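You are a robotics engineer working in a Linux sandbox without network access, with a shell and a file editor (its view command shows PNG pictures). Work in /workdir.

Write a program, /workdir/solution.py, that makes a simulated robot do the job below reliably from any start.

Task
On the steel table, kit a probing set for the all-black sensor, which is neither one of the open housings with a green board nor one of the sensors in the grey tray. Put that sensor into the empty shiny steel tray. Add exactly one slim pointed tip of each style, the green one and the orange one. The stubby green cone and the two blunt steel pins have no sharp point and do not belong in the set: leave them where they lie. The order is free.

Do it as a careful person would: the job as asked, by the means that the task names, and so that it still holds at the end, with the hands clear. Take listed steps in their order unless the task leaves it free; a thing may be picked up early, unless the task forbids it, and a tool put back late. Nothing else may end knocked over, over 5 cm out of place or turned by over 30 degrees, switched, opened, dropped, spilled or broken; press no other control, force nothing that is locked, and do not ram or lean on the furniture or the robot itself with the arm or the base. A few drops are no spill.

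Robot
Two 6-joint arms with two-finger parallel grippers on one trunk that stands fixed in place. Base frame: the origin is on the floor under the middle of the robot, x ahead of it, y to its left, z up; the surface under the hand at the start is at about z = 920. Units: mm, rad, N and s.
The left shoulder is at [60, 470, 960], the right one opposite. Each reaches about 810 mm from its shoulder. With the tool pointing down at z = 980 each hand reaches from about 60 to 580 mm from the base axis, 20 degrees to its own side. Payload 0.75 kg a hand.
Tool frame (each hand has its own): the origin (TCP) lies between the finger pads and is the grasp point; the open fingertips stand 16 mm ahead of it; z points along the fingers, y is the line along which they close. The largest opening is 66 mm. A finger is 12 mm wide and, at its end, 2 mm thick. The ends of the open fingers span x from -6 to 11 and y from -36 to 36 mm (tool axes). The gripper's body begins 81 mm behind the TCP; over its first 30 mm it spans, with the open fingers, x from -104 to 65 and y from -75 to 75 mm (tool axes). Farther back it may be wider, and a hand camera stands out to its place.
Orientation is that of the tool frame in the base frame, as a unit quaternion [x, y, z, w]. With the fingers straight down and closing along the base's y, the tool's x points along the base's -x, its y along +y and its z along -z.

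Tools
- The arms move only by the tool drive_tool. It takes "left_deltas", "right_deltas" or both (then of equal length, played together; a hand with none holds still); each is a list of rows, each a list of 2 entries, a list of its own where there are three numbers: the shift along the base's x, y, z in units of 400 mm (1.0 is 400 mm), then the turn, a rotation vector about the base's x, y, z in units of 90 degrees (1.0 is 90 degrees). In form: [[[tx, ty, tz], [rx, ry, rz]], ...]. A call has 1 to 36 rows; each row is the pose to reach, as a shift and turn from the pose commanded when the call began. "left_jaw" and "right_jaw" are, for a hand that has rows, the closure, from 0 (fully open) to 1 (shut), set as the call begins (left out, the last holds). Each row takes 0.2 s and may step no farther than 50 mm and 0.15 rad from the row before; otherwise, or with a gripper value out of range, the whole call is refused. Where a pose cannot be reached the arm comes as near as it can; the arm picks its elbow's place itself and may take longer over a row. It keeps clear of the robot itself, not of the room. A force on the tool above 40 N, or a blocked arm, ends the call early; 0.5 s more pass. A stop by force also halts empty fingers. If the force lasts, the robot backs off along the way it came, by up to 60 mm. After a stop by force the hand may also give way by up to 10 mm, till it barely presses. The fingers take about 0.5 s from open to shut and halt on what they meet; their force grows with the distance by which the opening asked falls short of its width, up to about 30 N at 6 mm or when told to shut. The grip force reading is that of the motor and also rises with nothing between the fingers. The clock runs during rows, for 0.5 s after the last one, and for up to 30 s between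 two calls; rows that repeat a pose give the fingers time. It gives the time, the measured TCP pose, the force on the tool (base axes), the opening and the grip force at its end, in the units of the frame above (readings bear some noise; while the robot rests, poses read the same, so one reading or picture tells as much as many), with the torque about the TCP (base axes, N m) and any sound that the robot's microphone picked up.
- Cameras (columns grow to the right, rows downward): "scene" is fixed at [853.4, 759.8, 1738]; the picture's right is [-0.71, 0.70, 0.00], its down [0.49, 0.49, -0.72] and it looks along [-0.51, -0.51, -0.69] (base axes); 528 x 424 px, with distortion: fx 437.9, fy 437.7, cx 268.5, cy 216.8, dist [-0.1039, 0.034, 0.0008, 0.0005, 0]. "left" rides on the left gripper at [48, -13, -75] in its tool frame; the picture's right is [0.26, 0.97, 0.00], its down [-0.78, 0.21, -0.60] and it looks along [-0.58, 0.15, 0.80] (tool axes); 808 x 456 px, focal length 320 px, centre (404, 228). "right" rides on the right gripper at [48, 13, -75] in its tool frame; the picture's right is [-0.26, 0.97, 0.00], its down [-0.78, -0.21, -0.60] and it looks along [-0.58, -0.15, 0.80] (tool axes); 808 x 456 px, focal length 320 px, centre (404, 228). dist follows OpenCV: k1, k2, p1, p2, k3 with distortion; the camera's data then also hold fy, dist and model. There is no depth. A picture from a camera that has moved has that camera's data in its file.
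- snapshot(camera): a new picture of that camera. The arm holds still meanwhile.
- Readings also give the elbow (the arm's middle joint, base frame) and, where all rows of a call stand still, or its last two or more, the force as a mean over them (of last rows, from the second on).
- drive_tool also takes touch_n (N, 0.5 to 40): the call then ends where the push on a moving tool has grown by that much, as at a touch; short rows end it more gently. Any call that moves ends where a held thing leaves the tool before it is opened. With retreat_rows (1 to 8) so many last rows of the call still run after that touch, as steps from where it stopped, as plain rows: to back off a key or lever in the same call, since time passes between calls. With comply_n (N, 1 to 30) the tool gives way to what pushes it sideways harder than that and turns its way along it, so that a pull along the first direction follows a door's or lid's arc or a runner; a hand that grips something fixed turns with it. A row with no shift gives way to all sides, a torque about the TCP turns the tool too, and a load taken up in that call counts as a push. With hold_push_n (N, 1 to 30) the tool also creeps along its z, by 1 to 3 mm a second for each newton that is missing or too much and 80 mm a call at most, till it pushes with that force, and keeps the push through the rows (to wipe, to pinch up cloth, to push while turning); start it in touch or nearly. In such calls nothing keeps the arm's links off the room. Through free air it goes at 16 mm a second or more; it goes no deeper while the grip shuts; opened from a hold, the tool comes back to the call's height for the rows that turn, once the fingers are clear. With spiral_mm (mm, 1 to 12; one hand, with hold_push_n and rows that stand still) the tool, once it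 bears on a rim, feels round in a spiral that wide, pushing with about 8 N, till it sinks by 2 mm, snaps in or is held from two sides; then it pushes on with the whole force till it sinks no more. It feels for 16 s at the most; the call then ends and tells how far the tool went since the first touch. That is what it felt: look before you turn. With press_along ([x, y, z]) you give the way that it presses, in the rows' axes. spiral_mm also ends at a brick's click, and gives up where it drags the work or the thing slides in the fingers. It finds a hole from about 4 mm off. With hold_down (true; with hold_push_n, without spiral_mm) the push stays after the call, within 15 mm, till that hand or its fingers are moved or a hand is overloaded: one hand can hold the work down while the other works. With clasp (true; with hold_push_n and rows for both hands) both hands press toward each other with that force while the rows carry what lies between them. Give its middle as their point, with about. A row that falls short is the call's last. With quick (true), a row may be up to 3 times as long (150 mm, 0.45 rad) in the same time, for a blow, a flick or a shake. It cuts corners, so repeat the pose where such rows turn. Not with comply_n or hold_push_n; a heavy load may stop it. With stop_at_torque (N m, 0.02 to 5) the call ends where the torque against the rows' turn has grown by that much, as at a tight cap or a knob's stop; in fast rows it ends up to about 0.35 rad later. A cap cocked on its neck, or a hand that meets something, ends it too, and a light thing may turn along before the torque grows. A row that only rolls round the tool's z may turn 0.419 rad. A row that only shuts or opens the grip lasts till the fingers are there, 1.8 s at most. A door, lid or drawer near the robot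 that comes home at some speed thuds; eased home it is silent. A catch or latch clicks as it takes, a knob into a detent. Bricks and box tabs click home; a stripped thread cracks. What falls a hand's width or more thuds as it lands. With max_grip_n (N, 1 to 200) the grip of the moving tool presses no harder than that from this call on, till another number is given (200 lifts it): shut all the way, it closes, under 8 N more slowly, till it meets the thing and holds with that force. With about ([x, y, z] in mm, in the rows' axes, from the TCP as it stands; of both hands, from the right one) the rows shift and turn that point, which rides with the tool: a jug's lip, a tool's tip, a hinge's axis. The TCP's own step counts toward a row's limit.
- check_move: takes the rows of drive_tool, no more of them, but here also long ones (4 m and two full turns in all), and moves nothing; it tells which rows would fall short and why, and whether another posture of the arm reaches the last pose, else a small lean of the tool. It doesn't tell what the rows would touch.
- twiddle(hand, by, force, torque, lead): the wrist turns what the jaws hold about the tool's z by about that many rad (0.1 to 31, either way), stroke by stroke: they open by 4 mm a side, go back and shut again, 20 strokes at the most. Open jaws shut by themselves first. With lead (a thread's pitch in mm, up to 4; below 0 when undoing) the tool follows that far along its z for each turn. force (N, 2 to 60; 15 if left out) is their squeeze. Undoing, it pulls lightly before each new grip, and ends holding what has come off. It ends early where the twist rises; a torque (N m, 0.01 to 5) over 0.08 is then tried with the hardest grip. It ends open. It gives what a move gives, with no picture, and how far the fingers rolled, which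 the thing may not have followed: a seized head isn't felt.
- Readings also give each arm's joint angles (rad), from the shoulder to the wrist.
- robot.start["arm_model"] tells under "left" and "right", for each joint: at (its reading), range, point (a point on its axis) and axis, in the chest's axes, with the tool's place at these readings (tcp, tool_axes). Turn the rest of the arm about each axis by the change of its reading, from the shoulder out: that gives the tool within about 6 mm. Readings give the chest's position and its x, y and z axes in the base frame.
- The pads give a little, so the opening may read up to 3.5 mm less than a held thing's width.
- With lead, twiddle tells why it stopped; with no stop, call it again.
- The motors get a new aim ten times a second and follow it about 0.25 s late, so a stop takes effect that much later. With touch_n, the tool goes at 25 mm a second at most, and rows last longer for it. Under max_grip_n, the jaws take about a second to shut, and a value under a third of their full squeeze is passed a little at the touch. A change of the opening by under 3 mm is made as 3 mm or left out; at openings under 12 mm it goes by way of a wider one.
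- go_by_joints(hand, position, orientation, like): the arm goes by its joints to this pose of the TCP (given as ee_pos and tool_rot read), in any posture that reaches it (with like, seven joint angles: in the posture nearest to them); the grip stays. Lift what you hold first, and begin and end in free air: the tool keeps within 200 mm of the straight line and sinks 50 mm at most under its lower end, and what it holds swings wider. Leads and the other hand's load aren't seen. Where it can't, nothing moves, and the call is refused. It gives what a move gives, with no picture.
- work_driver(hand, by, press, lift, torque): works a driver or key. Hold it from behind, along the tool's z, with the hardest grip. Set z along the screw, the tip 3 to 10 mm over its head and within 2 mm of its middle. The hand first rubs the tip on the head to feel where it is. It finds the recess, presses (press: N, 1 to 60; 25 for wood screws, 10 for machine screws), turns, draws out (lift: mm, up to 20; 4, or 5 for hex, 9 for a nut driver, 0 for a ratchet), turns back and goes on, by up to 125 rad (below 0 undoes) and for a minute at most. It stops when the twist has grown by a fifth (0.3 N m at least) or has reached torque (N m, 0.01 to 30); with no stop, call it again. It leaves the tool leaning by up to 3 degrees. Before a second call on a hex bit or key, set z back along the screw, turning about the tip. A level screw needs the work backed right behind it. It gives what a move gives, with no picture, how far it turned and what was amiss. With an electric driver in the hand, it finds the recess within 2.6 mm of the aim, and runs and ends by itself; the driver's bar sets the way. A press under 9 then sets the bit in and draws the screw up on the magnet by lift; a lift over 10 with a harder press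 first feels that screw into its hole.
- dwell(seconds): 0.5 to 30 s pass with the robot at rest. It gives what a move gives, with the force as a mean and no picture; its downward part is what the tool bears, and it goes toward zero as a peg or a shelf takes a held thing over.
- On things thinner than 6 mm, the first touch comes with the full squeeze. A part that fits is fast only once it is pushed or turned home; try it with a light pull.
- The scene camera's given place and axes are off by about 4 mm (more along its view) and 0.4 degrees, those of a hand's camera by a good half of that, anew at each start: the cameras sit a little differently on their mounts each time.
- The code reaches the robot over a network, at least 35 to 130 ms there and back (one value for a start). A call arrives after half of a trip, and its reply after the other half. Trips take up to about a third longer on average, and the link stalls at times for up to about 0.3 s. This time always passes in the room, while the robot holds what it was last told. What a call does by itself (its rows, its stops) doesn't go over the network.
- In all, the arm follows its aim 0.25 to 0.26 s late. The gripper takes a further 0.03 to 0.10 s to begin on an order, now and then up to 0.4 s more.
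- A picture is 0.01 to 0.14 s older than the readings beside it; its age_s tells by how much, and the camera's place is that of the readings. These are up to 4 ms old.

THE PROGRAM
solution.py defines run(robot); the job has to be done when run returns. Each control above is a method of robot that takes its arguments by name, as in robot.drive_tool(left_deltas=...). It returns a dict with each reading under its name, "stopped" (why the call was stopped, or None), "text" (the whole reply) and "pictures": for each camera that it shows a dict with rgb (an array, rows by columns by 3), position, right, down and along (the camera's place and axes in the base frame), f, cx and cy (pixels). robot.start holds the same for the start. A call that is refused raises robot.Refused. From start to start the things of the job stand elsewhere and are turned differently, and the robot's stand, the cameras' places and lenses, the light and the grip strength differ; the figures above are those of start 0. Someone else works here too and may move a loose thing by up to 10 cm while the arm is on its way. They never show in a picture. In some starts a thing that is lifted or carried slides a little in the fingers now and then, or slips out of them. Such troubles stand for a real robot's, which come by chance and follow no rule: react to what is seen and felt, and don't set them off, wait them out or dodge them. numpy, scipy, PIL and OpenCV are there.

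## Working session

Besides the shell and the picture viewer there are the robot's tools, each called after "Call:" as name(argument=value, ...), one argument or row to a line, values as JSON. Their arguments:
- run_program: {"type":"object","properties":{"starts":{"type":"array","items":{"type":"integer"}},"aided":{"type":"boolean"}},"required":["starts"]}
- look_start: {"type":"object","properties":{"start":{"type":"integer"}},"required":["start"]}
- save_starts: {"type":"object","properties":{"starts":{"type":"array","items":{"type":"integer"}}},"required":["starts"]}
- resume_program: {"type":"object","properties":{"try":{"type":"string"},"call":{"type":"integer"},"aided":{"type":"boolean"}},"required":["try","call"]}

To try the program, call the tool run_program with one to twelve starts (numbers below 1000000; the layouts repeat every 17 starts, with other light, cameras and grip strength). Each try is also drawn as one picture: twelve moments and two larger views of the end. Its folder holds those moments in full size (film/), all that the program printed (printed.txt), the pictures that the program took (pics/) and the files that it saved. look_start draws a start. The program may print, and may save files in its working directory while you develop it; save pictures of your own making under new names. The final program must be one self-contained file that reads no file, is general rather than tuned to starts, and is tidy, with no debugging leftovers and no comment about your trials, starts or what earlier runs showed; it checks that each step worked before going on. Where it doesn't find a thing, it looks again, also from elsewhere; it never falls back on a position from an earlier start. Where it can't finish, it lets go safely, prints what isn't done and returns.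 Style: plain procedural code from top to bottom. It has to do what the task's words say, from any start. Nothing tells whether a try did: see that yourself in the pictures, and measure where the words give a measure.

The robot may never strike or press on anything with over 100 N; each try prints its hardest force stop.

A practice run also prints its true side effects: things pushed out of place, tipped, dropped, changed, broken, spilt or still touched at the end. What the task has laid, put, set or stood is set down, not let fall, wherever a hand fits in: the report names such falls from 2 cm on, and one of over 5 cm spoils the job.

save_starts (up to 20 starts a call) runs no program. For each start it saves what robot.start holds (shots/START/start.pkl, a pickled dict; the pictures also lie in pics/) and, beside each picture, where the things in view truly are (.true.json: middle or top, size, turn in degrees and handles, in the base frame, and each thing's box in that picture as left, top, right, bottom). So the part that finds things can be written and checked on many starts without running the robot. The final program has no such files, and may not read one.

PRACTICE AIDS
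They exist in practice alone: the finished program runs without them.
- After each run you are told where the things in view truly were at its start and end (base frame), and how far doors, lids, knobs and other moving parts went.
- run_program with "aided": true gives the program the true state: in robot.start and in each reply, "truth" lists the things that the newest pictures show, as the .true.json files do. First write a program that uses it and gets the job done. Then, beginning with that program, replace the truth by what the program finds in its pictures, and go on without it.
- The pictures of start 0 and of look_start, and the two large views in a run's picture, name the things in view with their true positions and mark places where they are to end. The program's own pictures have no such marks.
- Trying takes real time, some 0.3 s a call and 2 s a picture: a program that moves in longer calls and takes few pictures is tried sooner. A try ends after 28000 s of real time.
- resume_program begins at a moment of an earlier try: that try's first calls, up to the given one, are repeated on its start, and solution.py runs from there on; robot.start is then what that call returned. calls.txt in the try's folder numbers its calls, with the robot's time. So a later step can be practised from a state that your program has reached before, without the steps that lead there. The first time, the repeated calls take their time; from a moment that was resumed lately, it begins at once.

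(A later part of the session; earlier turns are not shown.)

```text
truly, at the start (base frame, mm): pressure sensor middle [647.0, 174.0, 957.0], turned 70.0 degrees; steel tray middle [375.0, -17.0, 945.0], turned -68.0 degrees; dosing nozzle middle [510.0, -217.0, 927.0], turned 0.0 degrees; dosing nozzle middle [410.0, -217.0, 927.0], turned 0.0 degrees; tumbling cone middle [625.0, -24.0, 932.0], turned -160.0 degrees; eight millimetre gauge pin middle [631.0, -213.0, 925.0], turned 0.0 degrees; nine millimetre gauge pin middle [371.0, 177.0, 926.0], turned 0.0 degrees
truly, at the end (base frame, mm): pressure sensor middle [359.0, 7.0, 961.0], turned 30.0 degrees; steel tray middle [376.0, -23.0, 945.0], turned -68.0 degrees; dosing nozzle middle [416.0, -65.0, 931.0], turned 15.0 degrees; dosing nozzle middle [358.0, -85.0, 931.0], turned 111.0 degrees; tumbling cone middle [625.0, -24.0, 932.0], turned -160.0 degrees; eight millimetre gauge pin middle [631.0, -213.0, 925.0], turned 0.0 degrees; nine millimetre gauge pin middle [371.0, 177.0, 926.0], turned 0.0 degrees; staked housing middle [590.0, -485.0, 937.0], turned -95.0 degrees; returned sensor middle [590.0, -660.0, 961.0], turned 1.0 degrees; staked housing middle [730.0, -515.0, 937.0], turned -94.0 degrees; returned sensor middle [710.0, -660.0, 961.0], turned 2.0 degrees
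-3.7  3. ]
      twist [ 0.5  1.5 -3.2] shift [ 0.   3.3 -0.1]
  grasp [ 506. -225.  936.] lean 1.0 cost 0.4
   move r 14 [ 505. -225.  998.] miss [ 0.5 -1.3 -1.5] [-0.6 -0.  -0.2] stretch 553.0 gap 65.7
   move r 3 [ 505. -225.  988.] miss [ 0.7 -0.   1. ] [-0.3 -0.2 -0.1] stretch 548.0 gap 65.7
  look 31 t=148 right orange tip: [ 508.1 -229.2  927.7] yaw 90 tilt 0.0 score 1.01 share 1.00 moved [ 2.2 -1.5 -0.3]
      twist [ 0.5  1.5 -3.2] shift [0.  3.3 0.2]
  off [ 2.4 -2.2 -0.2]
   move r 5 [ 508. -226.  943.] miss [-0.5 -0.  -0.4] [-0.1 -0.2  0.1] stretch 533.0 gap 37.7
  look 32 t=150 right orange tip: [ 509.2 -228.9  926.9] yaw 90 tilt 0.0 score 1.00 share 1.00 moved [ 1.1  0.4 -1.1]
      twist [ 0.5  1.5 -3.2] shift [0.  3.3 1.4]
  off at grasp [-0.4 -1.6  0.8] True
   move r 3 [ 509. -226.  934.] miss [-0.1 -0.7  3.1] [-0.1 -0.2 -0.2] stretch 531.0 gap 38.1
  gripped orange tip 13.7 [2.7 0.  9.1]
   move r 5 [ 507. -226.  982.] miss [-0.6 -1.6 -1. ] [-0.3  0.4 -0. ] stretch 547.0 gap 13.7
   move r 4 [ 507. -228. 1017.] miss [-0.6 -0.9  0.6] [-0.   0.   0.3] stretch 563.0 gap 13.7
   move r 14 [ 320.  -85. 1035.] miss [-0.8 -0.8  1.6] [0.4 0.1 0. ] stretch 401.0 gap 13.6
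  look 33 t=160 right tray: [379.3 -18.4 917.5] yaw 112 tilt 1.1 score 0.72 share 0.49 moved [ 4.4 -7.6 -2.5]
      twist [ 1.   2.5 -3.6] shift [-2.8 10.2  4.3]
  place [-63. -18.  21.] lean 1.0 cost 3.2
   move r 15 [ 415.  -62. 1017.] miss [1.  0.8 1. ] [-0.4 -0.6 -0.2] stretch 578.0 gap 13.6
  look 34 t=166 right tray: [371.6  -7.7 924.1] yaw 111 tilt 3.5 score 0.71 share 0.26 moved [-3.4  3.1  4.1]
      twist [-2.1  0.9 -2.8] shift [-1.1 13.1  4.1]
   move r 9 [415. -62. 938.] miss [ 3.1 -1.2  7. ] [ 0.1 -1.3  0.3] stretch 549.0 gap 13.6
  set down at [ 3.1 -1.2  4. ] 3 13.6
  let go 13.6 [418. -64. 945.]
   move r 6 [ 419.  -64. 1015.] miss [-0.7 -0.1  1.1] [-0. -0.  0.] stretch 576.0 gap 31.6
   move r 13 [ 404.  -78. 1045.] miss [ 0.6 -0.2 -3.4] [-0.1  0.6 -0.4] stretch 570.0 gap 65.7
  look 35 t=178 right orange tip: [416.  -69.3 932.1] yaw 106 tilt 0.1 score 1.02 share 1.00 moved [-3.3 -3.1  0.1]
      twist [-2.2  0.9 -2.8] shift [-1.1 13.1  4. ]
   move r 4 [ 404.  -78. 1070.] miss [ 0.2 -0.3  0.4] [-0.1 -0.2 -0.4] stretch 581.0 gap 65.7
   move r 16 [ 330. -470. 1110.] miss [-0.1  0.2 -2.2] [ 0.1 -0.2  0.3] stretch 438.0 gap 65.7
END [1, 3, 1] looks 35 clock 183.5 force 33 cpu 10 [[38.0, 4.0], [-57.0, 29.0], [-70.0, -16.0]]
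The sensor and both tips lie in the tray.

start 12: the program ran to its end; ended at 147 s after 81 calls; force stops 0; side effects: none; picture: runs/010_start12/film.png
truly, at the start (base frame, mm): pressure sensor middle [544.0, 265.0, 957.0], turned -49.0 degrees; steel tray middle [447.0, 28.0, 945.0], turned -28.0 degrees; dosing nozzle middle [560.0, -167.0, 927.0], turned 0.0 degrees; dosing nozzle middle [460.0, -167.0, 927.0], turned 0.0 degrees; tumbling cone middle [674.0, -50.0, 932.0], turned -5.0 degrees; eight millimetre gauge pin middle [681.0, -163.0, 925.0], turned 0.0 degrees; nine millimetre gauge pin middle [421.0, 227.0, 926.0], turned 0.0 degrees
truly, at the end (base frame, mm): pressure sensor middle [426.0, 46.0, 961.0], turned -81.0 degrees; steel tray middle [449.0, 26.0, 945.0], turned -26.0 degrees; dosing nozzle middle [502.0, -42.0, 931.0], turned -29.0 degrees; dosing nozzle middle [472.0, -17.0, 931.0], turned -26.0 degrees; tumbling cone middle [674.0, -50.0, 932.0], turned -5.0 degrees; eight millimetre gauge pin middle [681.0, -163.0, 925.0], turned 0.0 degrees; nine millimetre gauge pin middle [421.0, 227.0, 926.0], turned 0.0 degrees; staked housing middle [640.0, -435.0, 937.0], turned -95.0 degrees; returned sensor middle [640.0, -610.0, 961.0], turned 1.0 degrees
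  4.3 -2.5] shift [ -6.7 -12.3   4. ]
  grasp [ 553. -195.  936.] lean 15.0 cost 2.1
   move r 16 [ 551. -207. 1017.] miss [ 1.5  0.8 -0.1] [ 0.2  0.3 -0. ] stretch 578.0 gap 65.8
   move r 3 [ 551. -207.  987.] miss [ 1.8 -0.2  1.9] [ 0.3 -0.5 -0.4] stretch 578.0 gap 65.8
  look 22 t=113 right orange tip: [ 553.1 -192.9  925.2] yaw 90 tilt 0.3 score 0.97 share 1.00 moved [-0.4  3.2 -2.8]
      twist [ 6.1  4.3 -2.5] shift [ -6.7 -12.3   6.8]
  off [-2.4  3.1  5.5]
   move r 6 [ 553. -192.  943.] miss [-0.4 -0.4  1.2] [ 0.1 -0.1  0.1] stretch 571.0 gap 37.8
  look 23 t=115 right orange tip: [ 554.7 -191.1  927.5] yaw 91 tilt 0.0 score 0.95 share 1.00 moved [ 1.5  1.5 -0.5]
      twist [ 6.1  4.2 -2.5] shift [ -6.7 -12.3   7.3]
  off at grasp [-1.4 -1.8  2.2] True
   move r 4 [ 554. -190.  935.] miss [-1.1 -1.4  5.4] [ 0.1 -0.2 -0.1] stretch 571.0 gap 38.7
  gripped orange tip 13.9 [ 3.7  0.  10.6]
   move r 5 [ 553. -190.  984.] miss [ 0.8  1.7 -1.1] [ 0.1 -0.2 -0.1] stretch 581.0 gap 13.9
   move r 4 [ 554. -188. 1019.] miss [0.1 0.8 1.4] [-0.2 -0.1  0.1] stretch 580.0 gap 13.9
   move r 16 [ 385.  -51. 1035.] miss [-2.1  0.8  6.6] [ 0.7 -0.6 -0.1] stretch 478.0 gap 13.8
  look 24 t=126 right tray: [442.   26.  921.9] yaw 153 tilt 0.7 score 0.77 share 0.52 moved [-3.7  5.8  1.9]
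      twist [ 5.6  3.7 -3.9] shift [ -5.8 -15.5   5.6]
  place [-72.  54.  24.] lean 20.0 cost 12.6
   move r 11 [ 483.  -62. 1020.] miss [-2.3  2.  -0.3] [ 0.1 -0.2  0. ] stretch 581.0 gap 13.8
  look 25 t=131 right tray: [447.1  18.9 916.6] yaw 150 tilt 0.8 score 0.81 share 0.16 moved [ 1.4 -1.3 -3.4]
      twist [ 6.2  3.2 -2.7] shift [ -6.5 -14.6   8.5]
   move r 9 [483. -62. 941.] miss [ 1.5 -1.   5.9] [ 0.7 -0.3  0. ] stretch 567.0 gap 13.8
  set down at [ 1.5 -1.   2.9] 3 13.8
  let go 13.8 [484. -63. 947.]
   move r 6 [ 484.  -62. 1015.] miss [1.3 1.1 4.6] [ 0.3 -0.3  0.4] stretch 579.0 gap 31.7
   move r 6 [ 445.  -95. 1045.] miss [ 2.1 -0.   1.7] [ 0.4 -0.3  0.3] stretch 572.0 gap 65.8
  look 26 t=141 right orange tip: [496.3 -68.  936.3] yaw 59 tilt 0.7 score 1.02 share 0.85 moved [11.5 -5.1  4.3]
      twist [ 5.7  3.7 -2.7] shift [ -6.5 -14.6   4.9]
   move r 4 [ 447.  -95. 1070.] miss [ 0.4  1.  -2.8] [-0.5  0.3  0.3] stretch 581.0 gap 65.8
   move r 16 [ 330. -470. 1110.] miss [1.2 0.7 0.8] [ 0.1 -0.5  0.4] stretch 434.0 gap 65.8
END [1, 1, 1] looks 26 clock 146.9 force 34 cpu 10 [[35.0, -5.0], [-42.0, 44.0], [-86.0, 54.0]]
The sensor and both tips lie in the tray.

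start 13: the program ran to its end; ended at 164 s after 85 calls; force stops 0; side effects: none; picture: runs/010_start13/film.png
truly, at the start (base frame, mm): pressure sensor middle [606.0, 195.0, 957.0], turned 177.0 degrees; steel tray middle [384.0, 104.0, 945.0], turned -170.0 degrees; dosing nozzle middle [560.0, -67.0, 927.0], turned 0.0 degrees; dosing nozzle middle [460.0, -67.0, 927.0], turned 0.0 degrees; tumbling cone middle [754.0, -71.0, 932.0], turned 148.0 degrees; eight millimetre gauge pin middle [681.0, -63.0, 925.0], turned 0.0 degrees; nine millimetre gauge pin middle [421.0, 327.0, 926.0], turned 0.0 degrees
truly, at the end (base frame, mm): pressure sensor middle [357.0, 130.0, 961.0], turned 132.0 degrees; steel tray middle [383.0, 110.0, 945.0], turned -171.0 degrees; dosing nozzle middle [425.0, 93.0, 931.0], turned -66.0 degrees; dosing nozzle middle [319.0, 58.0, 931.0], turned 15.0 degrees; tumbling cone middle [754.0, -71.0, 932.0], turned 148.0 degrees; eight millimetre gauge pin middle [681.0, -63.0, 925.0], turned 0.0 degrees; nine millimetre gauge pin middle [421.0, 327.0, 926.0], turned 0.0 degrees; returned sensor middle [640.0, -510.0, 961.0], turned 1.0 degrees; staked housing middle [640.0, -335.0, 937.0], turned -95.0 degrees
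0.2 -0.2] stretch 501.0 gap 14.2
  look 22 t=115 right tray: [386.8 100.8 921.4] yaw 8 tilt 1.8 score 0.74 share 0.45 moved [ 3.3 -1.7  1.4]
      twist [ 3.  -1.2 -0.8] shift [-7.  -4.5 -0.7]
  place [-45. -27.  25.] lean 39.0 cost 20.7
   move r 3 [ 335.   22. 1043.] miss [1.  2.6 9.7] [ 1.1 -0.4 -0.5] stretch 509.0 gap 14.2
   move r 15 [ 344.   68. 1043.] miss [-1.1  0.1 -3.3] [ 0.5  0.4 -0.9] stretch 579.0 gap 14.2
   move r 3 [ 344.   68. 1021.] miss [-2.7  1.8 -0.3] [ 1.   0.2 -0.9] stretch 580.0 gap 14.2
  look 23 t=124 right tray: [395.1 101.6 916. ] yaw 9 tilt 0.5 score 0.80 share 0.30 moved [11.6 -0.9 -4. ]
      twist [ 2.5 -1.3  0.3] shift [-18.3  -3.8   3.4]
   move r 10 [344.  68. 942.] miss [-1.5  4.7 33.7] [ 3.3 -2.1  0.4] stretch 573.0 gap 13.8
  set down at [-1.5  4.7 30.7] 3 13.8
   move r 6 [ 342.   73. 1043.] miss [-0.3 -0.1  0.6] [ 0.2 -0.1 -0.5] stretch 579.0 gap 13.9
   move r 24 [ 379.   10. 1043.] miss [-2.1  0.4 -1.7] [-0.1 -0.4  0.7] stretch 549.0 gap 13.9
   move r 3 [ 379.   10. 1035.] miss [-0.5  0.1  0.6] [ 0.2 -0.3  0.2] stretch 546.0 gap 13.9
  look 24 t=137 right tray: [367.  109.9 924. ] yaw 11 tilt 1.7 score 0.77 share 0.47 moved [-16.5   7.4   4. ]
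      twist [ 0.8 -1.1 -1.1] shift [-3.8 -8.1  2.2]
  place [ 27. -27.  25.] lean 43.0 cost 14.6
   move r 19 [ 415.   80. 1021.] miss [ 0.2 -0.1 -3.3] [-0.   0.1 -0.2] stretch 581.0 gap 13.9
  look 25 t=144 right tray: [393.2  96.  917.6] yaw 9 tilt 0.9 score 0.73 share 0.39 moved [ 9.8 -6.5 -2.4]
      twist [ 1.6 -0.9 -0.3] shift [-13.1  -2.7   4.4]
   move r 9 [415.  80. 942.] miss [-1.4  0.1  2.5] [ 0.1 -0.3  0.1] stretch 567.0 gap 13.8
   move r 3 [415.  80. 938.] miss [-0.1  1.1  6.5] [ 0.6 -0.4 -0.1] stretch 566.0 gap 13.8
  set down at [-0.1  1.1 -0.5] 7 13.8
  let go 13.8 [415.  82. 944.]
   move r 6 [ 415.   81. 1015.] miss [ 3.1 -2.1 -0.2] [ 0.3 -0.1 -0.6] stretch 579.0 gap 31.7
   move r 11 [ 366.   15. 1045.] miss [-1.6  1.  -1.3] [-0.1  0.3  0.4] stretch 561.0 gap 65.8
  look 26 t=157 right orange tip: [403.8  84.2 935.2] yaw 25 tilt 0.7 score 0.99 share 1.00 moved [-13.8   1.6   3.2]
      twist [ 1.2 -0.4 -0.3] shift [-13.1  -2.7   2.1]
   move r 4 [ 365.   16. 1070.] miss [0.4 0.4 1.9] [ 0.5 -0.2  0.1] stretch 575.0 gap 65.8
   move r 19 [ 330. -470. 1110.] miss [-1.7 -0.8  9.3] [ 0.4 -1.2  0.3] stretch 449.0 gap 65.8
END [1, 1, 1] looks 26 clock 163.8 force 31 cpu 13 [[-30.0, 17.0], [-63.0, -41.0], [16.0, -22.0]]
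The sensor and both tips lie in the tray.

start 14: the program ran to its end; ended at 142 s after 72 calls; force stops 0; side effects: none; picture: runs/010_start14/film.png
truly, at the start (base frame, mm): pressure sensor middle [596.0, 168.0, 957.0], turned -66.0 degrees; steel tray middle [390.0, -122.0, 945.0], turned 6.0 degrees; dosing nozzle middle [560.0, -267.0, 927.0], turned 0.0 degrees; dosing nozzle middle [460.0, -267.0, 927.0], turned 0.0 degrees; tumbling cone middle [685.0, -122.0, 932.0], turned -59.0 degrees; eight millimetre gauge pin middle [681.0, -263.0, 925.0], turned 0.0 degrees; nine millimetre gauge pin middle [421.0, 127.0, 926.0], turned 0.0 degrees
truly, at the end (base frame, mm): pressure sensor middle [358.0, -105.0, 961.0], turned -97.0 degrees; steel tray middle [391.0, -123.0, 945.0], turned 6.0 degrees; dosing nozzle middle [419.0, -157.0, 931.0], turned -14.0 degrees; dosing nozzle middle [335.0, -176.0, 931.0], turned -106.0 degrees; tumbling cone middle [685.0, -122.0, 932.0], turned -59.0 degrees; eight millimetre gauge pin middle [681.0, -263.0, 925.0], turned 0.0 degrees; nine millimetre gauge pin middle [421.0, 127.0, 926.0], turned 0.0 degrees; staked housing middle [640.0, -535.0, 937.0], turned -95.0 degrees; returned sensor middle [640.0, -710.0, 961.0], turned 1.0 degrees
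6]
      twist [-1.7 -0.8 -0.2] shift [17.1  3.6 -4.5]
  grasp [ 579. -279.  936.] lean 1.0 cost 0.6
   move r 16 [ 578. -279. 1014.] miss [ 0.1 -0.5  0.9] [-0.3 -0.7  0.1] stretch 581.0 gap 65.9
   move r 3 [ 578. -279.  988.] miss [ 0.2 -0.   3.4] [ 0.1 -0.4 -0. ] stretch 580.0 gap 65.9
  look 20 t=106 right orange tip: [ 578.6 -280.5  927.6] yaw 90 tilt 0.1 score 1.01 share 1.00 moved [-0.6  1.1 -0.4]
      twist [-1.6 -0.8 -0.2] shift [17.1  3.6 -4.1]
  off [-0.8  0.8  3.8]
   move r 6 [ 578. -277.  943.] miss [1.3 0.1 3.5] [-0.3 -0.5 -0.3] stretch 565.0 gap 37.7
  look 21 t=108 right orange tip: [ 577.3 -278.4  927.2] yaw 90 tilt 0.1 score 1.00 share 1.00 moved [-1.3  2.  -0.8]
      twist [-1.5 -0.8 -0.2] shift [17.1  3.6 -3.3]
  off at grasp [-2.   2.7  4.2] True
   move r 4 [ 577. -275.  934.] miss [2.  0.7 0.5] [-0.1 -0.5 -0.1] stretch 561.0 gap 37.7
  gripped orange tip 13.7 [3.9 0.  6.1]
   move r 5 [ 579. -274.  979.] miss [ 0.1  1.4 -1.4] [ 0.2 -0.2 -0. ] stretch 577.0 gap 13.7
   move r 4 [ 579. -273. 1016.] miss [-0.2  0.1  4.9] [ 0.2 -0.3 -0.2] stretch 581.0 gap 13.7
   move r 18 [ 343. -183. 1035.] miss [-0.4 -0.7  3.2] [-0.  -0.4 -0.1] stretch 346.0 gap 13.7
  look 22 t=119 right tray: [ 409.5 -124.1  916.5] yaw 7 tilt 2.0 score 0.74 share 0.36 moved [-1.1 -4.  -3.5]
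      twist [-0.2  0.8 -1. ] shift [20.7  5.7  0.7]
  place [ 18. -45.  18.] lean 2.0 cost 3.1
   move r 12 [ 433. -163. 1014.] miss [-1.4  0.6 -1.7] [-0.5  0.2  0.2] stretch 523.0 gap 13.7
  look 23 t=125 right tray: [ 412.2 -116.1  921.8] yaw 6 tilt 1.3 score 0.67 share 0.28 moved [1.6 4.  1.8]
      twist [-1.5  0.4 -1.1] shift [18.6  3.8 -0.1]
   move r 9 [ 433. -163.  935.] miss [2.3 0.6 8.3] [ 0.4 -0.5  0.1] stretch 491.0 gap 13.7
  set down at [2.3 0.6 5.3] 3 13.7
  let go 13.7 [ 435. -162.  943.]
   move r 6 [ 436. -162. 1015.] miss [ 0.2 -1.  -0.8] [-0.1  0.2 -0.1] stretch 525.0 gap 31.8
   move r 9 [ 421. -173. 1045.] miss [ 0.8 -0.4 -0.4] [0.1 0.1 0. ] stretch 530.0 gap 65.9
  look 24 t=137 right orange tip: [ 435.8 -168.2  932.3] yaw 76 tilt 0.1 score 0.98 share 1.00 moved [ 1.3 -2.   0.3]
      twist [-1.5  0.5 -1.1] shift [18.6  3.8 -0.4]
   move r 4 [ 422. -173. 1070.] miss [ 0.9  0.6 -1.3] [-0.2  0.3  0.1] stretch 545.0 gap 65.9
   move r 13 [ 330. -470. 1110.] miss [ 1.3  2.  -3.2] [-0.2  0.4  0.1] stretch 430.0 gap 65.9
END [1, 1, 1] looks 24 clock 142.2 force 31 cpu 11 [[-34.0, 18.0], [-70.0, -45.0], [20.0, -50.0]]
The sensor and both tips lie in the tray.

start 15: the program ran to its end; ended at 142 s after 81 calls; force stops 0; side effects: none; picture: runs/010_start15/film.png
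truly, at the start (base frame, mm): pressure sensor middle [619.0, 207.0, 957.0], turned 179.0 degrees; steel tray middle [460.0, 50.0, 945.0], turned 0.0 degrees; dosing nozzle middle [510.0, -117.0, 927.0], turned 0.0 degrees; dosing nozzle middle [410.0, -117.0, 927.0], turned 0.0 degrees; tumbling cone middle [664.0, 99.0, 932.0], turned 119.0 degrees; eight millimetre gauge pin middle [631.0, -113.0, 925.0], turned 0.0 degrees; nine millimetre gauge pin middle [371.0, 277.0, 926.0], turned 0.0 degrees
truly, at the end (base frame, mm): pressure sensor middle [428.0, 65.0, 961.0], turned 135.0 degrees; steel tray middle [458.0, 50.0, 945.0], turned 0.0 degrees; dosing nozzle middle [492.0, 22.0, 931.0], turned -28.0 degrees; dosing nozzle middle [390.0, 13.0, 931.0], turned 2.0 degrees; tumbling cone middle [664.0, 99.0, 932.0], turned 119.0 degrees; eight millimetre gauge pin middle [631.0, -113.0, 925.0], turned 0.0 degrees; nine millimetre gauge pin middle [371.0, 277.0, 926.0], turned 0.0 degrees; returned sensor middle [590.0, -560.0, 961.0], turned 1.0 degrees; staked housing middle [590.0, -385.0, 937.0], turned -95.0 degrees
 lean 10.0 cost 1.1
   move r 14 [ 528. -137. 1016.] miss [ 1.3 -1.   3. ] [ 0.3 -0.7  0.1] stretch 581.0 gap 65.8
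   move r 4 [ 528. -137.  988.] miss [ 0.9  0.5 -5.2] [ 0.  -0.1  0.3] stretch 573.0 gap 65.8
  look 22 t=107 right orange tip: [ 527.9 -131.8  930. ] yaw 92 tilt 0.3 score 1.00 share 1.00 moved [-2.4 -1.3  2. ]
      twist [ 3.2  5.8 -1.9] shift [17.8 -7.8  5.5]
  off [ 0.9  3.  -7.6]
   move r 5 [ 527. -131.  943.] miss [ 0.7 -1.3 -1.2] [-0.2 -0.1 -0. ] stretch 561.0 gap 38.0
  look 23 t=109 right orange tip: [ 529.  -131.8  927.5] yaw 93 tilt 0.0 score 0.98 share 1.00 moved [ 1.1  0.3 -0.5]
      twist [ 3.2  5.7 -1.9] shift [17.8 -7.8  6. ]
  off at grasp [-1.7 -0.4 -0.4] True
   move r 3 [ 529. -130.  935.] miss [ 0.4 -1.2  7.5] [-0.  -0.4 -0.2] stretch 560.0 gap 38.9
  gripped orange tip 14.0 [ 5.4 -0.  13.1]
   move r 5 [ 527. -129.  987.] miss [ 1.2  1.5 -0.5] [ 0.3 -0.5  0.1] stretch 576.0 gap 14.0
   move r 4 [ 529. -127. 1022.] miss [1.1 1.  5.9] [ 0.2 -0.5 -0. ] stretch 582.0 gap 14.0
   move r 15 [ 419.  -14. 1035.] miss [ 0.4 -0.2  6.7] [-0.1 -0.2 -0. ] stretch 496.0 gap 14.0
  look 24 t=119 right tray: [472.3  56.8 925.2] yaw 2 tilt 0.6 score 0.69 share 0.46 moved [-7.7  0.4  5.2]
      twist [ 3.2  6.4 -2.8] shift [25.7 -7.3  1.3]
  place [ 27. -45.  28.] lean 26.0 cost 16.9
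   move r 9 [ 508.   12. 1024.] miss [ 0.7 -0.  -1.8] [-0.2  0.1 -0.1] stretch 579.0 gap 13.8
  look 25 t=124 right tray: [479.3  54.9 917.9] yaw -2 tilt 1.4 score 0.83 share 0.23 moved [-0.7 -1.5 -2.1]
      twist [4.3 7.1 0.1] shift [29.8 -6.4  2.1]
   move r 9 [508.  12. 945.] miss [ 2.5 -0.5  2.7] [ 0.3 -0.5 -0.1] stretch 573.0 gap 13.8
   move r 3 [508.  12. 941.] miss [3.2 0.7 6.4] [ 0.6 -0.7 -0.2] stretch 572.0 gap 13.8
  set down at [ 3.2  0.7 -0.6] 7 13.8
  let go 13.8 [511.  12. 947.]
   move r 6 [ 510.   14. 1015.] miss [-2.   1.2  2.5] [0.  0.1 0.2] stretch 579.0 gap 31.7
   move r 6 [ 460.  -34. 1045.] miss [ 0.3 -1.1 -2.6] [-0.1  0.  -0.1] stretch 561.0 gap 65.8
  look 26 t=136 right orange tip: [508.3  17.9 934.5] yaw 65 tilt 0.5 score 1.01 share 1.00 moved [-3.6  4.7  2.5]
      twist [3.8 7.5 0. ] shift [29.8 -6.4  0.2]
   move r 4 [ 460.  -35. 1070.] miss [-0.6  0.1 -4.3] [-0.3  0.3  0.1] stretch 574.0 gap 65.8
   move r 18 [ 330. -470. 1110.] miss [-0.6  0.5  0.4] [0.3 0.  0.3] stretch 409.0 gap 65.8
END [1, 1, 1] looks 26 clock 141.8 force 33 cpu 10 [[-30.0, 11.0], [-63.0, -42.0], [27.0, -40.0]]
The sensor and both tips lie in the tray.

start 16: the program ran to its end; ended at 144 s after 75 calls; force stops 0; side effects: none; picture: runs/010_start16/film.png
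truly, at the start (base frame, mm): pressure sensor middle [645.0, 291.0, 957.0], turned -123.0 degrees; steel tray middle [366.0, 11.0, 945.0], turned 99.0 degrees; dosing nozzle middle [510.0, -167.0, 927.0], turned 0.0 degrees; dosing nozzle middle [410.0, -167.0, 927.0], turned 0.0 degrees; tumbling cone middle [531.0, -63.0, 932.0], turned -122.0 degrees; eight millimetre gauge pin middle [631.0, -163.0, 925.0], turned 0.0 degrees; nine millimetre gauge pin middle [371.0, 227.0, 926.0], turned 0.0 degrees
truly, at the end (base frame, mm): pressure sensor middle [357.0, 36.0, 961.0], turned -168.0 degrees; steel tray middle [367.0, 5.0, 945.0], turned 100.0 degrees; dosing nozzle middle [414.0, -47.0, 931.0], turned 2.0 degrees; dosing nozzle middle [344.0, -47.0, 931.0], turned -76.0 degrees; tumbling cone middle [531.0, -63.0, 932.0], turned -122.0 degrees; eight millimetre gauge pin middle [631.0, -163.0, 925.0], turned 0.0 degrees; nine millimetre gauge pin middle [371.0, 227.0, 926.0], turned 0.0 degrees; staked housing middle [590.0, -435.0, 937.0], turned -95.0 degrees; returned sensor middle [590.0, -610.0, 961.0], turned 1.0 degrees; returned sensor middle [710.0, -610.0, 961.0], turned 2.0 degrees; staked housing middle [730.0, -465.0, 937.0], turned -94.0 degrees; incoming tray middle [710.0, -610.0, 930.0], turned 0.0 degrees
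3 5.7]
      twist [-1.1 -2.8  1.8] shift [ 4.6 -0.9  1.3]
  grasp [ 520. -183.  936.] lean 6.0 cost 0.5
   move r 14 [ 520. -187. 1014.] miss [ 0.5 -0.9 -0.5] [-0.3 -0.6 -0. ] stretch 581.0 gap 65.7
   move r 3 [ 520. -187.  988.] miss [-1.  -0.7 -0.4] [-0.2  0.  -0.1] stretch 578.0 gap 65.7
  look 20 t=107 right orange tip: [ 519.7 -183.   928.9] yaw 91 tilt 0.1 score 1.00 share 1.00 moved [-0.3  1.9  0.9]
      twist [-1.3 -2.8  1.8] shift [ 4.6 -0.9  0.4]
  off [-2.7 -2.2 -4.3]
   move r 5 [ 520. -181.  943.] miss [ 0.2 -0.1 -0.6] [-0.2 -0.   0.2] stretch 564.0 gap 37.8
  look 21 t=109 right orange tip: [ 518.  -182.7  927.5] yaw 91 tilt 0.0 score 0.98 share 1.00 moved [-1.7  0.5 -0.5]
      twist [-1.3 -2.8  1.8] shift [ 4.6 -0.9  0.9]
  off at grasp [-0.6  1.9 -0.1] True
   move r 3 [ 518. -180.  935.] miss [ 0.7 -0.5  4.7] [ 0.1 -0.7 -0.3] stretch 560.0 gap 37.8
  gripped orange tip 13.8 [ 2.5 -0.  10.9]
   move r 5 [ 518. -181.  984.] miss [ 0.2  1.6 -2.4] [ 0.2 -0.4 -0. ] stretch 575.0 gap 13.8
   move r 4 [ 518. -180. 1018.] miss [ 0.  -1.1  5.5] [ 0.2 -0.6  0.2] stretch 581.0 gap 13.8
   move r 14 [ 319.  -70. 1035.] miss [ 0.9 -1.3  5.4] [-0.  -0.3  0.1] stretch 416.0 gap 13.8
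  look 22 t=119 right tray: [375.5   1.5 923.9] yaw 100 tilt 1.6 score 0.67 share 0.50 moved [ 2.7 -4.9  3.9]
      twist [ 0.1 -2.   0.5] shift [ 1.9  2.6 -3.9]
  place [-72. -27.  23.] lean 6.0 cost 4.1
   move r 14 [ 411.  -60. 1019.] miss [ 0.7  0.2 -0. ] [-0.2 -0.3  0.1] stretch 578.0 gap 13.8
  look 23 t=125 right tray: [375.7  12.  915.7] yaw 99 tilt 2.0 score 0.75 share 0.26 moved [ 2.9  5.6 -4.3]
      twist [-1.9 -2.2  0.6] shift [-1.3  0.7  3. ]
   move r 10 [411. -60. 940.] miss [1.3 0.9 5.2] [ 0.4 -0.3 -0. ] stretch 551.0 gap 13.5
  set down at [1.3 0.9 2.2] 3 13.5
  let go 13.5 [412. -60. 945.]
   move r 6 [ 412.  -59. 1015.] miss [ 0.8 -0.6  1.9] [ 0.2 -0.5 -0. ] stretch 579.0 gap 31.5
   move r 11 [ 390.  -80. 1045.] miss [-0.5  0.2 -2.6] [-0.3 -0.1 -0. ] stretch 562.0 gap 65.7
  look 24 t=138 right orange tip: [418.9 -62.7 931.3] yaw 92 tilt 0.1 score 1.00 share 1.00 moved [ 6.8 -1.8 -0.7]
      twist [-2.  -2.3  0.6] shift [-1.3  0.7  3.7]
   move r 4 [ 390.  -80. 1070.] miss [-0.6 -0.5  1.5] [0.1 0.  0.2] stretch 575.0 gap 65.7
   move r 16 [ 330. -470. 1110.] miss [-0.2 -0.   0.6] [0.1 0.3 0.1] stretch 445.0 gap 65.7
END [1, 1, 1] looks 24 clock 144.4 force 30 cpu 8 [[31.0, 3.0], [-54.0, 36.0], [-76.0, -35.0]]
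The sensor and both tips lie in the tray.
```

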